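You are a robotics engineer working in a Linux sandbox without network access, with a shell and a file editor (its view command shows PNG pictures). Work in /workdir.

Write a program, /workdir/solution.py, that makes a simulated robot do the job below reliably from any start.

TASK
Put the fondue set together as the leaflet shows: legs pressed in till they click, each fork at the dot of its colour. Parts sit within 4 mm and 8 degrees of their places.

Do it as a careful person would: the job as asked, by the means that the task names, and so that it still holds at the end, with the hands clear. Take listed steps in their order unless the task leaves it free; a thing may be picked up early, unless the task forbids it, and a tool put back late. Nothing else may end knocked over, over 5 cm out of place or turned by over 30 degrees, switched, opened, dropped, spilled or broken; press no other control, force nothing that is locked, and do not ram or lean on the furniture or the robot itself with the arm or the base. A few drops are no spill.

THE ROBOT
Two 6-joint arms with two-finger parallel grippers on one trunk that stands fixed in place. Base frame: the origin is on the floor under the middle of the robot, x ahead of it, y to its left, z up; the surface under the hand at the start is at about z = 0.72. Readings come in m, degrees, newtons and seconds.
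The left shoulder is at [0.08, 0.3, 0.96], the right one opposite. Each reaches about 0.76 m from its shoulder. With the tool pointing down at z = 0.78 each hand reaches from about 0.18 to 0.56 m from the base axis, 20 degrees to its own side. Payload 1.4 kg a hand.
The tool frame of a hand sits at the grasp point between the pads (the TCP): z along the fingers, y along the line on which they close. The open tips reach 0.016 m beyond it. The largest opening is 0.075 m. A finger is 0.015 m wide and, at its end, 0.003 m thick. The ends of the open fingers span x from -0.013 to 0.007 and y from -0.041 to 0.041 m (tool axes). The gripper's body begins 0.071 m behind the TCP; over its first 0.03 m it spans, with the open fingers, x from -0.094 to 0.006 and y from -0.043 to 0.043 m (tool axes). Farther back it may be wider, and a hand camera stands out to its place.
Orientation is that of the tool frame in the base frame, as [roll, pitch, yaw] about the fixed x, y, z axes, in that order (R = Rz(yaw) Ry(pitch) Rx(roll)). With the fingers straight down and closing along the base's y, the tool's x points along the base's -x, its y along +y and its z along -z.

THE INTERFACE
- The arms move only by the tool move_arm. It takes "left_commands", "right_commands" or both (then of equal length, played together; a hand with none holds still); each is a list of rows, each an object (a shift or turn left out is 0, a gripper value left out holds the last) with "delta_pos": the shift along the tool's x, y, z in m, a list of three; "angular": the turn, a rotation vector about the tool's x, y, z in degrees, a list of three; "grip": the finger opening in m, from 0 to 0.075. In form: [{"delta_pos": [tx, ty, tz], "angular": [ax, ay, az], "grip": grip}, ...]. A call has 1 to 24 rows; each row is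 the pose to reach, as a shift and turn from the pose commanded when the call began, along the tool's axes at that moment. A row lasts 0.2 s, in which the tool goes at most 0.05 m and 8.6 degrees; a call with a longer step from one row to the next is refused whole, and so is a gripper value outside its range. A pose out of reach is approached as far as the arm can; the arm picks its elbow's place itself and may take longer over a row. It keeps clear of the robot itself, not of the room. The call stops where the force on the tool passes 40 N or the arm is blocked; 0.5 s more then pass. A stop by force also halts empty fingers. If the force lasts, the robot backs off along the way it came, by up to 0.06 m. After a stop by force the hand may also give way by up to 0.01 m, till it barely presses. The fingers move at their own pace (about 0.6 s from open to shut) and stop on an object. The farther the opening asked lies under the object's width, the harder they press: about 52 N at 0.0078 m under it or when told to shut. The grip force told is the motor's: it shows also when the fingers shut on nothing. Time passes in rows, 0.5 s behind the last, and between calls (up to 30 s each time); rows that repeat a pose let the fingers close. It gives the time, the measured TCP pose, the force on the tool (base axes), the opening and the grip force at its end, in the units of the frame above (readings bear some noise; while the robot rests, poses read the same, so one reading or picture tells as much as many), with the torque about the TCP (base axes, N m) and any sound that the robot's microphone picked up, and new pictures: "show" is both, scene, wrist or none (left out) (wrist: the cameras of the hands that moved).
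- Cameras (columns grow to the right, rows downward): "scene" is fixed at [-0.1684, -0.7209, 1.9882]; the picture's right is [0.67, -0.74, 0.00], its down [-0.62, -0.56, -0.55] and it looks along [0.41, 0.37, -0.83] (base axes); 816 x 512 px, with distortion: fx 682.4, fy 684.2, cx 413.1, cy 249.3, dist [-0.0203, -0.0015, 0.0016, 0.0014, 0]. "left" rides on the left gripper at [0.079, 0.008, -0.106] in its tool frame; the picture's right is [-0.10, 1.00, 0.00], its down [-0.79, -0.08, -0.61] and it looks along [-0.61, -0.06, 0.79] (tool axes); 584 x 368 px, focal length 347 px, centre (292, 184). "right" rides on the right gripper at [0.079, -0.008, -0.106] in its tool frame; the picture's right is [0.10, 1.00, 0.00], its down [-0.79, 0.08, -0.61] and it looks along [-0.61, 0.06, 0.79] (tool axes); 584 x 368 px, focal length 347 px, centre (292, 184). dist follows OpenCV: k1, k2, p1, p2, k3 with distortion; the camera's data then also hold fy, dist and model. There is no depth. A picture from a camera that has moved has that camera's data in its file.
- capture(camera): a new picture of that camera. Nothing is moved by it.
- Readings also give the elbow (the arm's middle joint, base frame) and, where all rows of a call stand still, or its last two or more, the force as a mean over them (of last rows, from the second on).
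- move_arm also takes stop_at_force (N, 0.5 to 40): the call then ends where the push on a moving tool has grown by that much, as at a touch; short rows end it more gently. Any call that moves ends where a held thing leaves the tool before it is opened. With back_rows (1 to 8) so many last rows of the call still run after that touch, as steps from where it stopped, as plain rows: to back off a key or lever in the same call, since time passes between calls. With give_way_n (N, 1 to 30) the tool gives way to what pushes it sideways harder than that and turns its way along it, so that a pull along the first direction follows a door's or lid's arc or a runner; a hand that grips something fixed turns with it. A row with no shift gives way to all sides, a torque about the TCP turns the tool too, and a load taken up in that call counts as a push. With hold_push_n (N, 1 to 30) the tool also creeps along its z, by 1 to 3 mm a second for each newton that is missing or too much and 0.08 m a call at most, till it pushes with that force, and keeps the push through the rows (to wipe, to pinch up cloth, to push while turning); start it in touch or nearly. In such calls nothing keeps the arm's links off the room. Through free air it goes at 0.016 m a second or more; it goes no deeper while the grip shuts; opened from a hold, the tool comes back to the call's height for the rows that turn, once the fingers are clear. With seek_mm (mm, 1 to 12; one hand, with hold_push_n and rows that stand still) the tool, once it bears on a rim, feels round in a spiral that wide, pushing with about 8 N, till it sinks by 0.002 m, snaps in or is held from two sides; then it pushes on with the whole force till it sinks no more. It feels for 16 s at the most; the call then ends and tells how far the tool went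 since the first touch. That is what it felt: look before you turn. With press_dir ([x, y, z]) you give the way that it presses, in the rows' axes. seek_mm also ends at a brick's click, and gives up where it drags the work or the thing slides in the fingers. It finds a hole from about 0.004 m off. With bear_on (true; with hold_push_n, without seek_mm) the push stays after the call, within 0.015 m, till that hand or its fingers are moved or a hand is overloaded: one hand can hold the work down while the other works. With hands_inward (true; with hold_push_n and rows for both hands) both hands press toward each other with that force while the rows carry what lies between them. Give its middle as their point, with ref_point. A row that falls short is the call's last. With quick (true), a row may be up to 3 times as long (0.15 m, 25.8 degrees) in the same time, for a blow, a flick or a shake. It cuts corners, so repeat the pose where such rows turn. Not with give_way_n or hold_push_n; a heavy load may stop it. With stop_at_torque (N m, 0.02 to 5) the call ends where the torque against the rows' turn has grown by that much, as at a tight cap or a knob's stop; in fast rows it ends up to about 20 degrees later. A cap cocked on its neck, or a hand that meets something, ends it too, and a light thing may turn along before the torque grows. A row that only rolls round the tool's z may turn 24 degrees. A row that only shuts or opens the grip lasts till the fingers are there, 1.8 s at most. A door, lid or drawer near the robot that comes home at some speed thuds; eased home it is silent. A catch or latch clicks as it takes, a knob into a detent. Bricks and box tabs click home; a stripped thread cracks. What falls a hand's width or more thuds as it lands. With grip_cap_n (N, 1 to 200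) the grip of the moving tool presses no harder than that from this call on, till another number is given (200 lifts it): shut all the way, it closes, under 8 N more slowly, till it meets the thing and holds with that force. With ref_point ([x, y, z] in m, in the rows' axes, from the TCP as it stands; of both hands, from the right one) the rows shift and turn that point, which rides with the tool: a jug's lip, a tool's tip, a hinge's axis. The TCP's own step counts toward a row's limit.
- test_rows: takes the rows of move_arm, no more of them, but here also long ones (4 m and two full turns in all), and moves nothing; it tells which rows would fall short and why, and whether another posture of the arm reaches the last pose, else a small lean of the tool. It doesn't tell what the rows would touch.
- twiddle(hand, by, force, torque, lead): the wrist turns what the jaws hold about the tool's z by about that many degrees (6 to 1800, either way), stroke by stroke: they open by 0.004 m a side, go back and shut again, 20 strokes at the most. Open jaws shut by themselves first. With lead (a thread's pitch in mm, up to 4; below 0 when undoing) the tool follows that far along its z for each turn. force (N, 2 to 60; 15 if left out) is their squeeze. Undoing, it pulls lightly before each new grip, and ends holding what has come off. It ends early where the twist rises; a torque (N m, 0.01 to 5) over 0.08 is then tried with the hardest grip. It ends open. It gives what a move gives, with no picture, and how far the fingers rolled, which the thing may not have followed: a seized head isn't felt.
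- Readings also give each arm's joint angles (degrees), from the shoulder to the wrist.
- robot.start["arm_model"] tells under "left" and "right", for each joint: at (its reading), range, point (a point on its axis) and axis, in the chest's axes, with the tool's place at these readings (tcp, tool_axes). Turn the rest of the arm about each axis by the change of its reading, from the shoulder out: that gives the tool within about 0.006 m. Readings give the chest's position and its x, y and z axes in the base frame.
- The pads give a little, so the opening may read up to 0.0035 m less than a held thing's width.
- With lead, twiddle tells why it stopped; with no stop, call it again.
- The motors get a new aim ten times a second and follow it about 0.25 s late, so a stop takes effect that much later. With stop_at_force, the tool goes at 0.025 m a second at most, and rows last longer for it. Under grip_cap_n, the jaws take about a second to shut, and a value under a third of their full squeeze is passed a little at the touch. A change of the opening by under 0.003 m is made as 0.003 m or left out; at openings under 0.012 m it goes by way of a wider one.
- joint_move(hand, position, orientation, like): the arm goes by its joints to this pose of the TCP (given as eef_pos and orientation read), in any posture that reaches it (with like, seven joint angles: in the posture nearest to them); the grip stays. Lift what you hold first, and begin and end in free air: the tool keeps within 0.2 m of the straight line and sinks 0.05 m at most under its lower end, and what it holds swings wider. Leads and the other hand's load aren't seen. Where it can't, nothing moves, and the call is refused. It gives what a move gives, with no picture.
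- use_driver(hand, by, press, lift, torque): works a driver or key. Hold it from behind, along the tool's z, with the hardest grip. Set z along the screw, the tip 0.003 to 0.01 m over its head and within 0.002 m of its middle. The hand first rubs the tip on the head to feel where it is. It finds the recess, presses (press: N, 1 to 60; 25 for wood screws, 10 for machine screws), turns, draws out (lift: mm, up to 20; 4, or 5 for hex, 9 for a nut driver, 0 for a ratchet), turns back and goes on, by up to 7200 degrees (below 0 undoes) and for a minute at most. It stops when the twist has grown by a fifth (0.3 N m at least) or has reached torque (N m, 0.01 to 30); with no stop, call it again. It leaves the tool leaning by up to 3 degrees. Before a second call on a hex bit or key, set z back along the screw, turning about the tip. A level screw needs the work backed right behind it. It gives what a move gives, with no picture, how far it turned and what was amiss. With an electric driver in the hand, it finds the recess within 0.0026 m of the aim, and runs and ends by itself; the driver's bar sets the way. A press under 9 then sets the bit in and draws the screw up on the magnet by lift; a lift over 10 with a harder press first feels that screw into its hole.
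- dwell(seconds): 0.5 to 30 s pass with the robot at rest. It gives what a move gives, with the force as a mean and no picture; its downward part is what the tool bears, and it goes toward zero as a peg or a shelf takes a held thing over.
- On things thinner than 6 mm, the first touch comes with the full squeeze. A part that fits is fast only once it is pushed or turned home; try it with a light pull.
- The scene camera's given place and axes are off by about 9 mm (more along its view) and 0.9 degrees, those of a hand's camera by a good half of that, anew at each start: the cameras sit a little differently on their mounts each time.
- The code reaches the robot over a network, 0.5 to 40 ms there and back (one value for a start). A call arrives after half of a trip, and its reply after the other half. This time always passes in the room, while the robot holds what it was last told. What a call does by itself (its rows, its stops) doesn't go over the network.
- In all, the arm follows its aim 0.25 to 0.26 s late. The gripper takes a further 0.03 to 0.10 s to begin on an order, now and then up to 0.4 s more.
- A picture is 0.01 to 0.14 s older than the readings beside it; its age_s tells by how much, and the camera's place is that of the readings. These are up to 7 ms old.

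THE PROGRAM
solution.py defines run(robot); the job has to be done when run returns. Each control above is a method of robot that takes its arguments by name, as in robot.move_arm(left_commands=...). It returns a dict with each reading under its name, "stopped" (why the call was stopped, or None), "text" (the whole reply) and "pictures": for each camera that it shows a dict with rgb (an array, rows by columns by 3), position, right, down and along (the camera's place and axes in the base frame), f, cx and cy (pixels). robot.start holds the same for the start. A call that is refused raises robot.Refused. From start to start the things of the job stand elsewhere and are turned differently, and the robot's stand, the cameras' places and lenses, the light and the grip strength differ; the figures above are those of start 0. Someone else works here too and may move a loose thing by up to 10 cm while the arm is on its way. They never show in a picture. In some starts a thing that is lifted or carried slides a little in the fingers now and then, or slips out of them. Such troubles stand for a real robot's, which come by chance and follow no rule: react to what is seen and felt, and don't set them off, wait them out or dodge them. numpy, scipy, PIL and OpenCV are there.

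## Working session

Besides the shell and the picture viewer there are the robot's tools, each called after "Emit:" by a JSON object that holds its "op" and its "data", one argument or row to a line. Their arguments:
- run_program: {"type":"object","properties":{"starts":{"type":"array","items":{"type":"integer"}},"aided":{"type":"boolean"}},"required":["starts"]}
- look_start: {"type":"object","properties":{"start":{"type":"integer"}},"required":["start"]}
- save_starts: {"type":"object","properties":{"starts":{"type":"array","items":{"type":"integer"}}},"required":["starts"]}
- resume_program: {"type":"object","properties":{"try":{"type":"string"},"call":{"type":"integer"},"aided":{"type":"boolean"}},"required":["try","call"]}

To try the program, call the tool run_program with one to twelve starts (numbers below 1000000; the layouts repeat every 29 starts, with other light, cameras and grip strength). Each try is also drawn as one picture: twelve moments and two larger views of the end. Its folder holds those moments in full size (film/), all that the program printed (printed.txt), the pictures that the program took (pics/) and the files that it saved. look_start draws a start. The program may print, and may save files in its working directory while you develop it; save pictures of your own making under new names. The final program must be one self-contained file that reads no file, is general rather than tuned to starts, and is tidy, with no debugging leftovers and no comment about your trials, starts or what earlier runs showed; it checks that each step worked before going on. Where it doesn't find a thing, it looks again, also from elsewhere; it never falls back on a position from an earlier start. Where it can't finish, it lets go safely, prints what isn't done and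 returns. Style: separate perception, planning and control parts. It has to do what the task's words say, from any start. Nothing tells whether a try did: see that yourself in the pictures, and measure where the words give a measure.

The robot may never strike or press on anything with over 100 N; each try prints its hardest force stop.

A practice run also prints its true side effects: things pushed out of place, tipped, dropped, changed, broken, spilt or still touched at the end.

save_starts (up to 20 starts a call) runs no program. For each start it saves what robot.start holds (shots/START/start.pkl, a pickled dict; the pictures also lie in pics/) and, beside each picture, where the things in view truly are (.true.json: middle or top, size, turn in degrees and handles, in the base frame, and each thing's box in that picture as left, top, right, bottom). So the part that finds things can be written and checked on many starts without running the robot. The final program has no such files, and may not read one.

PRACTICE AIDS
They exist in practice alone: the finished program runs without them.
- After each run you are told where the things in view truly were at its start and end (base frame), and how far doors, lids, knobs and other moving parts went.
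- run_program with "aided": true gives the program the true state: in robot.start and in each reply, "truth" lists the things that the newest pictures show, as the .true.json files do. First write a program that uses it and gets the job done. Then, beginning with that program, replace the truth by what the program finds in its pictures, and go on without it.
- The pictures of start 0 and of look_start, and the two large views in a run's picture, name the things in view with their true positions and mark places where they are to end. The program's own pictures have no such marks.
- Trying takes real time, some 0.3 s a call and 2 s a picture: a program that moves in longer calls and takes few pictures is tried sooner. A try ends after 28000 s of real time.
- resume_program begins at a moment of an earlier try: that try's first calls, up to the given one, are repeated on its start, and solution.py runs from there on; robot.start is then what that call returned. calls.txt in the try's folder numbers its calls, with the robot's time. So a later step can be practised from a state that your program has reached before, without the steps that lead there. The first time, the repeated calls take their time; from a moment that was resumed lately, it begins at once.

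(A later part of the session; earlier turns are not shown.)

```bash
cd /workdir; cat lg; tail -60 runs/032_start160/log.txt | cut -c1-200
```

```text
#!/bin/bash
# lg RUN [pattern]: condensed log
f=$(ls -d /workdir/runs/$1*|head -1)/log.txt
grep -E "${2:-====|hover|pressed|pecked|FOUND|clicked|down|PLACED|Trouble|Error|line [0-9]+|caps|missing}" $f | sed 's/ bias.*//' | cut -c1-${3:-130}
[102] hover [0.1,-0.4,28.2] tilt 0.27 yaw -0.13
[105] settled [-0.3,0.1,27.4] tilt 0.05 [-0.7,-0.9,0.2]
[106] pecked [0.3,0.3,16.4] tilt 0.15 [-0.1,-0.5,0.1]
[109] measure 2 0.72 slid [-0.3,-0.2,-0.7] [0.2,-0.9,-0.1] bias [-0.1,0.3,-0.8] gap 41.20
[109] down [0.2,0.5,3.8] tilt 1.20
[114] PLACED tin 0.71 [0.2,0.8,0.7] tilt 0.99 yaw 40.00
[115] CHECKPOINT placed cpu 55 t 182
[115] ==== cover right 2.48 from [574.5,-139.9,726.9] lean 20.73 grip [-5.3,0.0,29.3] open 70.70
[121] inspect cover 0.81 moved [-2.2,0.9,2.6] tilt 13.75 bias [0.0,0.0,0.0]
[121] ==== cover right 4.59 from [572.3,-139.0,729.5] lean 52.46 grip [-6.1,0.0,26.6] open 70.70
[126] inspect cover 0.80 moved [0.9,-1.0,2.0] tilt 13.60 bias [0.0,0.0,0.0]
[130] inspect cover 0.68 moved [-0.2,-0.2,-0.7] tilt 13.69 bias [0.0,0.0,0.0]
[131] at grip [0.2,-0.9,-0.0] [-2.3,0.5,1.3]
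[132] gap 58.00 59.70 53.00 [-2.3,0.1,0.7]
[134] measure 1 0.76 slid [-0.5,-0.5,2.7] [0.7,2.1,-0.9] bias [0.0,-0.0,0.0] gap 58.00
[141] measure 2 0.68 slid [-1.0,-0.1,-0.6] [-0.1,-2.5,0.1] bias [0.1,-0.3,-0.2] gap 58.00
[141] hover [-0.9,-0.5,31.5] tilt 2.29 yaw 0.27
[144] measure 2 0.69 slid [0.6,0.0,-0.8] [-0.0,0.1,0.0] bias [0.0,-0.1,0.1] gap 58.00
[144] hover [-0.9,-0.3,10.2] tilt 0.30 yaw -0.18
[148] settled [0.9,-0.2,10.5] tilt 0.21 [-0.6,0.0,1.4]
[152] hooked [4.2,3.3,4.4] tilt 1.48 [0.6,0.5,2.0]
[155] measure 2 0.69 slid [2.2,-0.6,-4.3] [1.5,13.5,-1.6] bias [-0.1,0.0,-0.6] gap 57.60
[155] hover [-0.6,-0.0,10.4] tilt 12.99 yaw -0.34
[159] settled [-0.6,-0.7,8.8] tilt 0.37 [-0.2,-1.1,-0.8]
[161] hooked [-1.2,1.9,3.9] tilt 7.74 [-1.7,-2.0,12.0]
[164] measure 2 0.66 slid [0.2,-0.3,-0.8] [0.2,0.9,-0.0] bias [-0.1,-0.4,-0.7] gap 58.00
[164] hover [-2.4,-0.5,11.4] tilt 7.66 yaw -0.08
[168] settled [-0.1,0.0,10.0] tilt 0.13 [0.6,0.7,0.1]
[172] hooked [2.9,-2.1,4.8] tilt 3.19 [-2.7,-0.4,10.8]
[175] measure 2 0.74 slid [-0.4,-0.2,-0.3] [0.6,0.8,-0.6] bias [-0.9,0.9,-0.6] gap 58.00
[175] hover [-0.3,-1.4,12.7] tilt 3.84 yaw -0.05
[179] settled [-0.1,-0.4,10.0] tilt 0.24 [1.0,-0.6,-1.4]
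[182] hooked [0.5,-0.7,8.5] tilt 8.73 [-0.6,-2.7,8.3]
[185] measure 2 0.76 slid [0.3,-0.2,-0.4] [0.0,0.3,0.1] bias [-0.0,-0.1,-0.8] gap 57.60
[185] hover [0.2,-2.6,10.3] tilt 8.76 yaw 0.43
[189] settled [-0.5,0.3,10.1] tilt 0.13 [-0.4,-0.5,-2.1]
[192] hooked [0.4,0.5,7.4] tilt 8.69 [-2.4,-0.4,8.6]
[195] measure 2 0.75 slid [-0.2,-0.0,0.3] [-0.1,0.0,-0.1] bias [-1.3,1.3,-0.4] gap 57.60
[195] hover [-0.6,1.7,12.1] tilt 8.53 yaw -0.30
[199] settled [0.5,-0.3,9.9] tilt 0.11 [0.0,-1.1,0.9]
[201] hooked [0.7,-1.6,8.8] tilt 7.95 [-0.7,-2.5,10.6]
[204] measure 2 0.76 slid [0.2,0.0,-0.3] [0.0,0.1,-0.0] bias [-0.2,-0.6,-0.9] gap 57.60
[204] hover [1.1,-4.0,10.1] tilt 7.95 yaw -0.18
[209] measure 2 0.73 slid [-0.2,0.0,0.3] [0.1,-0.0,0.2] bias [-0.5,-0.1,-0.3] gap 57.60
[209] hover [-0.2,0.9,11.5] tilt 0.16 yaw -0.15
[210] settled [0.2,0.2,10.9] tilt 0.18 [-0.4,1.0,1.6]
[214] hooked [-0.3,0.6,7.5] tilt 8.88 [-3.1,-0.2,11.0]
[217] measure 2 0.74 slid [-0.0,-0.1,0.1] [0.0,0.1,-0.1] bias [-1.4,1.2,-0.4] gap 57.60
[217] hover [-1.1,1.4,11.9] tilt 8.92 yaw -0.68
[221] settled [0.8,0.5,11.1] tilt 0.22 [0.4,0.5,-0.7]
[223] hooked [0.8,-1.6,9.8] tilt 8.57 [-1.9,-2.4,7.8]
[225] Trouble the cover does not go into its place
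[226] CHECKPOINT trouble cpu 72 t 334
[226] Trouble there is no place to put the cover down
[227] CHECKPOINT trouble cpu 73 t 335
[227] Trouble there is no place to put the cover down
[228] CHECKPOINT trouble cpu 73 t 337
[228] Trouble there is no place to put the cover down
[229] CHECKPOINT trouble cpu 74 t 338
[229] Trouble there is no place to put the cover down
```

```bash
cd /workdir; sed -n 45,150p src/i_hands.py
```

```text
        arm, stop, before = self.arms[transfer.side], transfer.take, part.pose
        self.make_way(arm)
        arm.grip(stop.gap)
        self.go(arm, shifted(stop.tool, stop.away))
        self.inspect(arm, part, 0.01)
        stop.tool = part.pose @ inverse(before) @ stop.tool
        return apart(before, part.pose)[0] < 0.003 and before[:3, 2] @ part.pose[:3, 2] > np.cos(np.radians(3))

    def take(self, part, transfer):
        """Goes down to a part, grips it and lifts it free."""
        arm, stop, grip = self.arms[transfer.side], transfer.take, transfer.grip
        hold = inverse(part.pose) @ stop.tool
        try:
            arm.settle(shifted(stop.tool, stop.away), 0.002, tries=2)
            arm.follow(shifted(stop.tool, unit(stop.away) * 0.008))
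            self.inspect(arm, part, 0.004)
            arm.settle(part.pose @ hold, MM)
            log('at grip', (arm.tool[:3, 3] - (part.pose @ hold)[:3, 3]) / MM, arm.force)  # dev
            if arm.miss(part.pose @ hold) > 0.005:
                raise Trouble(f"the fingers do not get to the {part.name}")
            arm.grip(0)
            log('gap', arm.gap / MM, transfer.grip.width / MM, arm.told('grip_force'), arm.force)  # dev
            if not max(0.3 * grip.width, grip.width - 0.005) < arm.gap < grip.width + 0.003:
                raise Trouble(f"the fingers did not close on the {part.name}")
        except Trouble as trouble:
            arm.grip(stop.gap)
            arm.slide(shifted(stop.tool, stop.away))
            raise Lost(part, str(trouble)) from trouble
        part.origin, part.pose = part.pose, part.pose @ hold @ inverse(grip.shut)
        arm.width = min(grip.width, arm.gap + MM)
        arm.hold(part)
        arm.held[1, 3] -= (arm.held @ grip.shut)[1, 3]
        arm.follow(shifted(arm.tool, stop.lift))
        if not part.kind.is_rod:          # one view does not tell how a rod leans
            centred = arm.held
            self.measure(arm, [self.snap(arm)])
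            if abs(arm.held[1, 3] - centred[1, 3]) > 0.003:       # the pads leave it no room for that
                arm.held, part.pose = centred, arm.tool @ centred

    def measure(self, arm, views, bearers=()):
        """Finds how the held part sits in the fingers, and where the parts that are to bear it stand.

        Returns whether the views agree that it is in the fingers.
        """
        part, things, before = arm.part, self.scene.things(), arm.held
        step = 2 if part.kind.is_rod else 6
        for reach, swing, needed in ((0.006, 12, SEEN), (0.014, 48, LIKELY)):
            part.pose = arm.tool @ arm.held
            share = track(views, part, things, reach, 3, arm.tool @ pose(rot_y(np.arange(-swing, swing + 1, step))) @ arm.held)
            if share is None or share > needed:
                break
        is_seen = share is not None and share > needed
        if not is_seen:
            part.pose = arm.tool @ arm.held
        else:
            priors = {part: (part.pose, spread(2, 2)), **{body: (body.pose, spread((1, 1, 0.7), 0.7)) for body in bearers}}
            if len(views) > 1:
                priors.update({view: (view.pose, spread(1.5, 0.3)) for view in views})
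            fit(list(product(views, [part, self.scene.base, *bearers])), priors, things, (1.5, 1, 1))
            arm.set_bias(step_between(arm.calibration.truth(arm.reading), views[0].pose @ inverse(arm.mount)), False)
            arm.hold(part)
            for body in bearers:
                body.pose = body.seat.snug(body.pose)
        log('measure', len(views), share, 'slid', (arm.held - before)[:3, 3] / MM, turn_of(arm.held[:3, :3] @ before[:3, :3].T), 'bias', arm.bias[:3] / MM, 'gap', arm.gap / MM)  # dev
        shot('measure', views, [part, self.scene.base, *bearers], things)  # dev
        return is_seen or share is None

    def let_go(self, arm, stop):
        arm.hold(None)
        arm.grip(stop.gap)
        arm.slide(shifted(arm.tool, stop.away / 3))
        arm.follow(shifted(arm.tool, stop.away * 2 / 3))

    def set_down(self, arm, places):
        """Sets the held part down at the first of these poses that its grip allows."""
        part, bodies = arm.part, self.scene.obstacles(arm.part)
        slopes = (0, 7, 14, 22, 32) if part.kind.is_rod else (0,)     # a rod may have to be leant on its lower end
        stops = (Station(arm, part.kind, raised(sloped(part.kind, T, slope), height), bodies, grips=[arm.grasp]).best(0)
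                 for height in (0, 0.01, 0.025) for slope in slopes for T in places)
        stop = next(filter(None, stops), None)
        if not stop:
            raise Trouble(f"there is no place to put the {part.name} down")
        rest = stop.tool @ arm.held
        log('set down', part.name, rest[:3, 3] / MM, tilt_of(rest))  # dev
        self.make_way(arm)
        self.go(arm, shifted(stop.tool, stop.lift))
        self.measure(arm, [self.snap(arm)])
        arm.follow(raised(rest, 0.005) @ inverse(arm.held))
        arm.press(3, 9)
        self.let_go(arm, stop)
        middle = Body(part.shape, rest).middle
        level = align(rest[:3, 2], rest[:3, 2] * (1, 1, 0)) if part.kind.is_rod else np.eye(3)
        part.pose = part.kind.resting(level @ rest[:3, :3], np.r_[middle[:2], self.scene.ground([middle])])
        self.inspect(arm, part, 0.01)

    def deliver(self, arm, seat):
        """Sets the held part in its place, lets go and backs off."""
        part = seat.wants = arm.part
        stops = (seat_station(arm, seat, self.scene.obstacles(part), [arm.grasp], drop).best(0) for drop in part.kind.drops)
        stop = next(filter(None, stops), None)
        if not stop:
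            raise Misheld(f"the {part.name} cannot be put in as it sits in the fingers")
        fitting = FITTINGS.get(part.name, Fitting)(self, arm, seat, stop)
        self.make_way(arm)
        self.go(arm, fitting.goal(seat.clear + 0.008))
        arm.claims = [stop.tool, shifted(stop.tool, stop.away)]
```

```bash
cd /workdir; cat src/f_planning.py
```

```text
from c_models import *

# =============================================================================
# Planning: grips, paths and viewpoints that are in reach and touch nothing
# =============================================================================

SLACK = 2.5               # degrees that every joint keeps from its ends
FAR = 0.03                # clearances beyond this count as equal


def with_radius(points):
    return np.c_[points, np.zeros(len(points))]


class Room:
    """What an arm has to keep clear of."""

    def __init__(self, bodies, floor=TABLE):
        self.bodies, self.floor = [*bodies, TRUNK], floor
        self.backs = [inverse(body.pose) for body in self.bodies]
        corners = np.array([apply(body.pose, list(product(*body.shape.bounds.T))) for body in self.bodies])
        self.low, self.high = corners.min(1) - FAR, corners.max(1) + FAR

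    def gaps(self, balls):
        """How far each ball (x, y, z, radius) is from everything."""
        points, radii = balls[..., :3].reshape(-1, 3), balls[..., 3].ravel()
        gaps = np.minimum(points[:, 2] - radii - self.floor, FAR)
        low, high = points - radii[:, None], points + radii[:, None]
        for k in np.flatnonzero(((self.low < high.max(0)) & (self.high > low.min(0))).all(1)):
            near = np.flatnonzero(((self.low[k] < high) & (self.high[k] > low)).all(1))
            if len(near):
                found = self.bodies[k].shape.distance(apply(self.backs[k], points[near])) - radii[near]
                gaps[near] = np.minimum(gaps[near], found)
        return gaps.reshape(balls.shape[:-1])

    def clearance(self, side, tools, gap, load=None):
        """The least gap of hand, arm and load (points in the tool's frame) at each pose of the tool."""
        local = hand_balls(gap)
        if load is not None:
            local = np.vstack([local, with_radius(load)])
        hand = np.concatenate([apply(tools, local[:, :3]), np.tile(local[:, 3:], (len(tools), 1, 1))], -1)
        return self.gaps(np.concatenate([hand, arm_balls(side, solve(side, tools)[0])], 1)).min(1)


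def strain(q, slack):
    """How near a posture is to the joints' ends or to the full stretch."""
    return np.exp(-slack / 7) + np.exp((STRAIGHT + LEAST_BEND - q[..., 2]) / 4)


def posture_cost(q, slack):
    """How much a posture is disliked: strained, or with a twisted wrist."""
    return 1.5 * strain(q, slack) + 0.3 * ((q[..., 4] - 90) / 40) ** 2 + 0.3 * (q[..., 5] / 80) ** 2


def crowding(clearance, wanted):
    return 2 * max(0.0, 1 - clearance / wanted) ** 2


@dataclass
class Stop:
    """A hand at a part, taking it or leaving it."""
    cost: float
    tool: np.ndarray      # the tool's pose with the part at rest
    gap: float            # the opening with which the fingers pass the part
    away: np.ndarray      # the shift of the empty hand to where it is clear of the part
    lift: np.ndarray      # the shift of the full hand to where the part is free


class Station:
    """Finds how one hand can best work at a part that rests at a pose, for each of its grips."""

    def __init__(self, arm, kind, rest, bodies, stuck=0.0, opening=(0.02, 0.011), grips=None):
        self.arm, self.kind, self.rest, self.stuck, self.opening = arm, kind, rest, stuck, opening
        self.grips = grips or kind.grips
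        self.room, self.crowded = Room(bodies), Room([*bodies, Body(kind.shape, rest)])
        self.tools = (rest @ pose(rot_z(kind.turns))) @ np.array([grip.tool for grip in self.grips])[:, None]
        centre = pose(attitude(bearing(rest[:3, 3] - SHOULDER[arm.side]), 30), rest[:3, 3])
        error = step_between(centre, arm.reading_for(centre))
        read = pose(turn(np.degrees(error[3:])) @ self.tools[..., :3, :3], self.tools[..., :3, 3] + error[:3])
        q, slack = solve(arm.side, read)
        self.costs = np.where(slack > SLACK - 2, posture_cost(q, np.maximum(slack, 0)), np.inf)
        self.bounds, self.surcharges = self.costs.min(1), np.array([grip.cost for grip in self.grips], float)
        self.found = {}

    def best(self, index):
        """The cheapest Stop with this grip, or None."""
        if index not in self.found:
            best = None
            for k in np.argsort(self.costs[index]):
                if self.costs[index, k] >= (best.cost if best else np.inf):
                    break
                stop = self.check(self.grips[index], self.tools[index, k], self.costs[index, k])
                if stop and (not best or stop.cost < best.cost):
                    best = stop
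            self.found[index] = best
        return self.found[index]

    def check(self, grip, tool, cost):
        side = self.arm.side
        gaps = [min(grip.span + extra, OPEN) for extra in self.opening]
        if self.room.clearance(side, tool[None], gaps[-1])[0] < MM or not self.arm.reaches(tool, gaps[-1]):
            return None
        inward = -heading(bearing(tool[:3, 3] - SHOULDER[side]))
        load = apply(inverse(grip.shut), self.kind.shape.skin)
        if self.stuck:
            lifts = [self.rest[:3, 2] * (self.stuck + 0.008)]
        else:
            lifts = [UP * (0.032 if self.kind.name == "tin" else 0.025) + inward * back for back in (0, 0.015, -0.02, 0.035, -0.04)]
        lift, lift_cost = self.way_out(tool, grip.width, lifts, lambda tools: min(
            self.room.clearance(side, tools, grip.width).min(), 2 * self.room.gaps(with_radius(apply(tools[-1], load))).min()))
        if lift is None:
            return None
        top = apply(self.rest, self.kind.shape.skin)[:, 2].max() - tool[2, 3] + 0.028
        ways = [unit(way) for way in (UP * 0.4 - tool[:3, 2], UP, -tool[:3, 2], UP + inward)]
        aways = [way * min(top / max(way[2], 0.1), 0.055 if way[2] < 0.95 else top) for way in ways]
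        best = None
        for n, gap in enumerate(gaps):
            away, away_cost = self.way_out(tool, gap, aways, lambda tools: min(
                self.room.clearance(side, tools, gap).min(), 3 * self.crowded.clearance(side, tools, gap).min()))
            if away is not None and (not best or cost + lift_cost + away_cost + 0.3 * n < best.cost):
                best = Stop(cost + lift_cost + away_cost + 0.3 * n, tool, gap, away, lift)
                if away_cost < 0.3:
                    break
        return best

    def way_out(self, tool, gap, shifts, clearance_of):
        """The best of these shifts of the tool, and its cost."""
        best = None, np.inf
        for n, shift in enumerate(shifts):
            if 0.15 * n < best[1] and self.arm.reaches(shifted(tool, shift), gap):
                clearance = clearance_of(shifted(tool, np.linspace(0, 1, 3 + int(norm(shift) / 0.02))[:, None] * shift))
                cost = 0.15 * n + crowding(clearance, 0.006)
                if norm(shift) > 0.07:
                    cost += strain(*solve(self.arm.side, self.arm.reading_for(shifted(tool, shift))))
                if clearance > MM and cost < best[1]:
                    best = shift, cost
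        return best


@dataclass
class Transfer:
    """One hand takes a part and sets it down elsewhere."""
    cost: float
    side: str
    grip: Grip
    take: Stop
    leave: Stop
    rest: np.ndarray      # where the part is to come to rest


def best_transfer(sources, targets, limit=np.inf):
    """The cheapest Transfer under the limit between Stations, which are given for each hand."""
    options = sorted((source.surcharges[k] + source.bounds[k] + target.bounds[k], n, k)
                     for n, (source, target) in enumerate(zip(sources, targets))
                     for k in range(len(source.bounds)))
    best = None
    for bound, n, k in options:
        if bound >= (best.cost if best else limit):
            break
        take = sources[n].best(k)
        leave = take and targets[n].best(k)
        if leave:
            cost = sources[n].surcharges[k] + take.cost + leave.cost
            if cost < (best.cost if best else limit):
                best = Transfer(cost, sources[n].arm.side, sources[n].grips[k], take, leave, targets[n].rest)
    return best


def sloped(kind, T, slope):
    """The pose of a part that lies at T, once it is lifted by so many degrees about its lower end."""
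    foot, R = apply(T, UP * kind.shape.bounds[0, 2]), turn(np.cross(T[:3, 2], UP) * slope)
    return pose(R, foot - R @ foot) @ T


def seat_station(arm, seat, bodies, grips=None, drop=None):
    drop = seat.kind.drops[0] if drop is None else drop
    return Station(arm, seat.kind, raised(seat.pose, drop), bodies, seat.clear - drop, (0.014, 0.008), grips or seat.kind.holds)


class Planner:
    """Chooses which hand brings which part where."""

    EASY = 3.0            # a transfer that costs more is not made if there is a better way
    RELAY = 1.5           # what it costs to put a part down and take it up again

    def __init__(self, arms, scene):
        self.arms, self.scene = list(arms), scene
        self.tried = []           # the part, hand and grip of each transfer so far; a second try had better differ

    def sources(self, part, *gone):
        """How each hand can take a part where it lies, once some other things are gone."""
        stations = [Station(arm, part.kind, part.pose, self.scene.obstacles(part, *gone), part.stuck) for arm in self.arms]
        for station, (moved, side, grip) in product(stations, self.tried):
            if moved is part and side == station.arm.side:
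                station.surcharges += [0.1 + 0.4 * (apart(grip.tool, g.tool)[1] < 8) for g in station.grips]
        return stations

    def effort(self, part, *gone):
        """What it costs to take a part at all."""
        sources = self.sources(part, *gone)
        transfer = best_transfer(sources, sources)
        return (transfer.cost + transfer.grip.cost) / 2 if transfer else np.inf

    def direct(self, seats, part=None):
        """The part for the first of these seats, chosen so that the others can follow, and its Transfer or None."""
        parts = [seats[0].wants or part] if seats[0].wants or part else self.scene.loose(seats[0].kind.name)
        sources, transfers = [self.sources(part) for part in parts], []
        for n, seat in enumerate(seats[:len(parts)]):
            bodies = self.scene.obstacles(*parts) + [Body(seat.kind.shape, earlier.pose) for earlier in seats[:n]]
            targets = [seat_station(arm, seat, bodies) for arm in self.arms]
            transfers.append([best_transfer(source, targets) for source in sources])
        costs = [[min(transfer.cost if transfer else np.inf, 2 * self.EASY) for transfer in row] for row in transfers]
        costs[0] = np.multiply(costs[0], 1.3)       # the easy ones first: that makes room for the others
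        k = linear_sum_assignment(costs)[1][0]
        return parts[k], transfers[0][k]

    def between(self, part, rest):
        """The Transfer of a part to a pose on bare ground, or None."""
        return best_transfer(self.sources(part), self.stations(part, rest, part.kind.holds))

    def stations(self, part, rest, grips):
        return [Station(arm, part.kind, rest, self.scene.obstacles(part), grips=grips) for arm in self.arms]

    def parking_places(self, part, near, avoid=()):
        """Poses in which a part can rest for a while on bare, level ground; roomy ones near a point first."""
        scene, kind = self.scene, part.kind
        spots = lattice((0.18, 0.42, 0), 0.03) + (0.43, scene.base.place[1] + 0.03, 0)
        spots[:, 2] = scene.ground(spots)
        room = Room([*scene.things(part), *avoid], -np.inf)
        ways = [] if kind.is_rod else list(rot_z([0] if kind.is_round else np.arange(0, 360 / len(kind.turns), 40)))
        if kind.is_rod or tilt_of(part.pose) > 50:
            ways += [rot_z(yaw) @ rot_y(90) for yaw in range(0, 360, 45)]
        places = []
        for R in ways:
            poses = np.array([kind.resting(R, spot) for spot in spots])
            skins = apply(poses, kind.shape.skin[::max(1, len(kind.shape.skin) // 40)])
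            under = scene.ground((spots[:, None] + 1.25 * (skins - spots[:, None])).reshape(-1, 3)).reshape(len(spots), -1)
            space = room.gaps(np.insert(skins, 3, 0.035, axis=2)).min(1) + 0.035
            on_table = TABLE_TOP.distance(apply(inverse(scene.rack.pose), spots)) <= 0
            worth = np.where((np.ptp(under, axis=1) < MM) & (space > 0.012) & on_table,
                             space - 0.1 * norm(spots - near, axis=1), -np.inf)
            for _ in range(max(2, 8 // len(ways))):
                k = worth.argmax()
                if np.isfinite(worth[k]):
                    places.append((worth[k], poses[k]))
                worth[norm(spots - spots[k], axis=1) < 0.08] = -np.inf
        return [T for _, T in sorted(places, key=lambda place: -place[0])]

    def relay(self, part, seat=None, limit=np.inf, avoid=()):
        """The Transfer to a parking place, chosen so that the part can well go on from there to its seat; or None."""
        sources, bodies, best = self.sources(part), self.scene.obstacles(part), None
        targets = seat and [seat_station(arm, seat, bodies) for arm in self.arms]
        for T in self.parking_places(part, (part.middle + self.scene.base.place) / 2, avoid):
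            middles = self.stations(part, T, part.kind.grips)
            first = best_transfer(sources, self.stations(part, T, part.kind.holds), limit)
            second = first and best_transfer(middles, targets or middles, limit - first.cost)
            if second:
                best, limit = first, first.cost + second.cost - 0.3
        return best

    def blocker(self, part):
        """The loose part, if any, that is worth moving to lessen the effort of taking this one."""
        effort = self.effort(part)
        neighbours = [body for body in self.scene.loose() if effort > self.EASY and body is not part and not body.stuck
                      and norm(body.middle - part.middle) < 0.15 + body.shape.radius]
        efforts = [self.effort(part, body) for body in neighbours]
        return neighbours[np.argmin(efforts)] if min(efforts, default=np.inf) < effort - self.RELAY else None

    def haul(self, goal):
        """The arm, and its tool's pose on the base, that can best drag the base to a pose by a socket or a leg."""
        scene, options = self.scene, []
        way = np.array([between(scene.base.pose, goal, share) for share in np.linspace(0, 1, 6)])
        room, rest = Room(scene.obstacles()), Room(scene.things(*scene.assembly()), -np.inf)
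        gaps = rest.gaps(np.insert(apply(way, BASE.skin), 3, 0, axis=2)).min(1)
        if gaps.min() < min(0.008, gaps[0] - MM):
            return None
        for at, tilt, azimuth in product(SOCKETS, (10, 25, 40), range(0, 360, 15)):
            has_leg = any(part.seat and part.seat.at[:2] == at for part in scene.named("leg"))
            hold = pinch((*at, BOARD + (40 if has_leg else 3.5)), azimuth, tilt, 8)
            for arm in self.arms:
                q, slack = solve(arm.side, way @ hold)
                if slack.min() > 3 * SLACK:
                    lever = np.cross(scene.base.pose[:3, :2] @ at * MM, unit(goal[:3, 3] - scene.base.place))[2]
                    options.append((posture_cost(q, slack).max() + 10 * abs(lever) + has_leg, arm, hold))
        for _, arm, hold in sorted(options, key=lambda option: option[0]):
            approach = scene.base.pose @ hold @ pose(p=np.linspace((0, 0, 0), (0, 0, -0.04), 4))
            if (room.clearance(arm.side, approach, 0.04).min() > 0.003 and all(map(arm.reaches, way @ hold))
                    and rest.clearance(arm.side, way @ hold, 0.04).min() > 0.008):
                return arm, hold
        return None

    def base_aside(self, part):
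        """The pose, if any, to which it is worth dragging the base to lessen the effort of taking a part."""
        scene, start, effort = self.scene, self.scene.base.pose, self.effort(part)
        if effort < self.EASY or scene.ground([part.middle])[0] > MAT + MM:       # what lies on the base would ride along
            return None
        least, best = self.effort(part, *scene.assembly()), (effort - self.RELAY, None)
        shifts = lattice((0.12, 0.06, 0), (0.02, 0.02, 1))
        for shift in sorted(shifts[shifts[:, 0] <= 0], key=norm)[1:]:
            if least + 10 * norm(shift) < best[0] and self.haul(shifted(start, shift)):
                scene.move_base(shifted(start, shift))
                best = min(best, (self.effort(part) + 10 * norm(shift), shift), key=lambda b: b[0])
                scene.move_base(start)
        spares = () if best[1] is None else (0.012, 0.006, 0)         # it will not stop just where it should
        return next(filter(self.haul, (shifted(start, best[1] + unit(best[1]) * spare) for spare in spares)), None)


def detours(side, start, goal):
    """Joint angles through which a way from one pose to another might lead."""
    poses = []
    middle = forward(side, (solve(side, start)[0] + solve(side, goal)[0]) / 2)[0]
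    for T in (start, goal, middle):
        inward = -heading(bearing(T[:3, 3] - SHOULDER[side]))
        poses += [shifted(T, UP * up + inward * back) for up in (0.025, 0.06, 0.11, 0.17) for back in (0, 0.04, 0.11)]
        poses += [shifted(T, UP * up - inward * 0.05) for up in (0.04, 0.11, 0.17)]
        poses += [shifted(T, -T[:3, 2] * back) for back in (0.04, 0.09)]
        poses += [pose(attitude(bearing(-inward), 30), SHOULDER[side] - inward * out + UP * 0.07) for out in (0.33, 0.45)]
    q, slack = solve(side, np.array(poses))
    return q[slack > SLACK]


def creep_out(arm, reading, tool, room, load):
    """Joint angles along a chain of short steps that leads from a tight spot up into the open."""
    dice, chain = np.random.default_rng(0), []
    for _ in range(9):
        shifts, turns = dice.normal(0, 0.013, (150, 3)) + UP * 0.012, Rotation.from_rotvec(dice.normal(0, 0.05, (150, 3)))
        q, slack = solve(arm.side, pose(turns.as_matrix() @ reading[:3, :3], reading[:3, 3] + shifts))
        tools = pose(turns.as_matrix() @ tool[:3, :3], tool[:3, 3] + shifts)[slack > SLACK][:50]
        if not len(tools):
            break
        k = np.argmax(0.03 * np.log(np.clip(room.clearance(arm.side, tools, arm.gap, load), 1e-5, 0.022)) + tools[:, 2, 3])
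        chain.append(q[slack > SLACK][k])
        tool, reading = tools[k], forward(arm.side, chain[-1])[0]
    return np.reshape(chain, (-1, 6))


class Roadmap:
    """Postures of an arm, the first two being the ends of a way, and the search for that way among them."""

    def __init__(self, arm, q, tools, room, load, cruise):
        self.side, self.gap, self.q, self.room, self.load, self.cruise = arm.side, arm.gap, q, room, load, cruise
        nodes = forward(arm.side, q)[0]
        self.ends, self.own = nodes[:2], arm.own
        self.errors = np.array([step_between(node, tool) for node, tool in zip(nodes, tools)])
        self.at_ends = room.clearance(arm.side, tools[:2], arm.gap, load)
        self.own_at_ends = min(self.own.clearance(arm.side, self.ends, arm.gap).min() - MM, 0.004)
        self.lengths = norm(nodes[:, None, :3, 3] - nodes[:, :3, 3], axis=2) + 0.0015 * np.abs(q[:, None] - q).max(2)

    def is_clear(self, a, b, margin):
        """Whether a leg keeps the margin and the cruising height; near the ends it may be tighter and lower."""
        share = np.linspace(0, 1, 3 + int(self.lengths[a, b] / 0.018))[:, None]
        read = forward(self.side, self.q[a] + (self.q[b] - self.q[a]) * share)[0]
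        error = self.errors[a] + (self.errors[b] - self.errors[a]) * share
        tools = pose(Rotation.from_rotvec(error[:, 3:]).as_matrix() @ read[:, :3, :3], read[:, :3, 3] + error[:, :3])
        offsets = read[:, None, :3, 3] - self.ends[:, :3, 3]
        lowest = self.ends[:, 2, 3] + self.errors[:2, 2] + 0.6 * norm(offsets[..., :2], axis=2) - 0.008
        least, gone = np.minimum(self.at_ends * 0.7, self.at_ends - MM), norm(offsets, axis=2)
        needed = np.maximum(least + 10 * margin * gone, np.minimum(least + 0.3 * gone, MM))
        return ((tools[:, 2, 3] >= np.minimum(lowest.min(1), self.cruise)).all()
                and (self.room.clearance(self.side, tools, self.gap, self.load) >= np.minimum(needed.min(1), margin)).all()
                and (self.own.clearance(self.side, read, self.gap) >= self.own_at_ends).all())

    def search(self, margin):
        """The postures at the corners of the shortest clear way, or None."""
        costs, passed = self.lengths + 0.05, set()
        for _ in range(300):
            before = dijkstra(costs, indices=1, return_predecessors=True)[1]
            if before[0] < 0:
                break
            way = [0]
            while way[-1] != 1:
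                way.append(before[way[-1]])
            for a, b in sorted(set(zip(way, way[1:])) - passed, key=min):
                if not self.is_clear(a, b, margin):
                    costs[a, b] = costs[b, a] = 0
                    break
                passed.add((a, b))
            else:
                return self.q[way]
        return None


def route(arm, start, goal, room, load=None, cruise=0.81):
    """The joint angles at the corners of a clear way from the tool's pose to another, or None."""
    ends = np.array([arm.reading, arm.reading_for(goal)])
    q = np.vstack([solve(arm.side, ends)[0], detours(arm.side, *ends)])
    for margin, is_tight in ((0.02, False), (0.014, True), (0.009, False), (0.005, False)):
        if is_tight:
            q = np.vstack([q, *(creep_out(arm, reading, tool, room, load) for reading, tool in zip(ends, (start, goal)))])
        tools = np.array([start, *(arm.truth_for(T) for T in forward(arm.side, q[1:])[0])])
        clearances = room.clearance(arm.side, tools, arm.gap, load)
        free = clearances >= min(0.7 * clearances[:2].min(), clearances[:2].min() - MM, margin)
        corners = Roadmap(arm, q[free], tools[free], room, load, cruise).search(margin)
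        if corners is not None:
            return corners
    return None


SIGHT = unit(np.array([-0.42, 0, 0.907]))     # the middle of what the fingers leave free, in the tool's axes


def viewpoints(arm, points, room, distance, direction, screens=(), unlike=None):
    """Poses from which the hand's camera sees most of some points, about from this distance and in this direction.

    With unlike, the place of another view, they are chosen to be well to the side of that.
    """
    side, target = arm.side, points.mean(0)
    out = bearing(target - SHOULDER[side])
    swing, tilt, far = np.array(list(product(range(-70, 71, 10), range(-30, 71, 10), (0.85, 1, 1.2, 1.45, 1.8)))).T
    R = attitude(out + swing, tilt)
    cameras = target - R @ SIGHT * (distance * far)[:, None]
    tools = pose(R, cameras - R @ arm.mount[:3, 3])
    q, slack = solve(side, tools)
    costs = posture_cost(q, np.maximum(slack, 0)) + 12 * np.log(far) ** 2 + 12 * (1 - R @ SIGHT @ unit(direction))
    if unlike is not None:
        costs += 6 * np.exp(-(wrap(bearing(cameras - target) - bearing(unlike - target)) / 22) ** 2)
    found = []
    for k in np.argsort(costs):
        if len(found) >= 3 and costs[k] > sorted(found)[2][0]:
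            break
        if slack[k] > SLACK + 3 and room.clearance(side, tools[k:k + 1], arm.gap)[0] > 0.02 and arm.reaches(tools[k], arm.gap):
            hidden = np.zeros(len(points), bool)
            for body in screens:
                back = inverse(body.pose)
                hidden |= body.shape.hides(apply(back, cameras[k]), apply(back, points))
            if not hidden.all():
                found.append((costs[k] + 8 * hidden.mean(), k))
    return [tools[k] for _, k in sorted(found)[:3]]


def looking(azimuth, slant):
    """The direction of a look that slants from straight down toward the azimuth."""
    return heading(azimuth) * np.sin(np.radians(slant)) - UP * np.cos(np.radians(slant))
```

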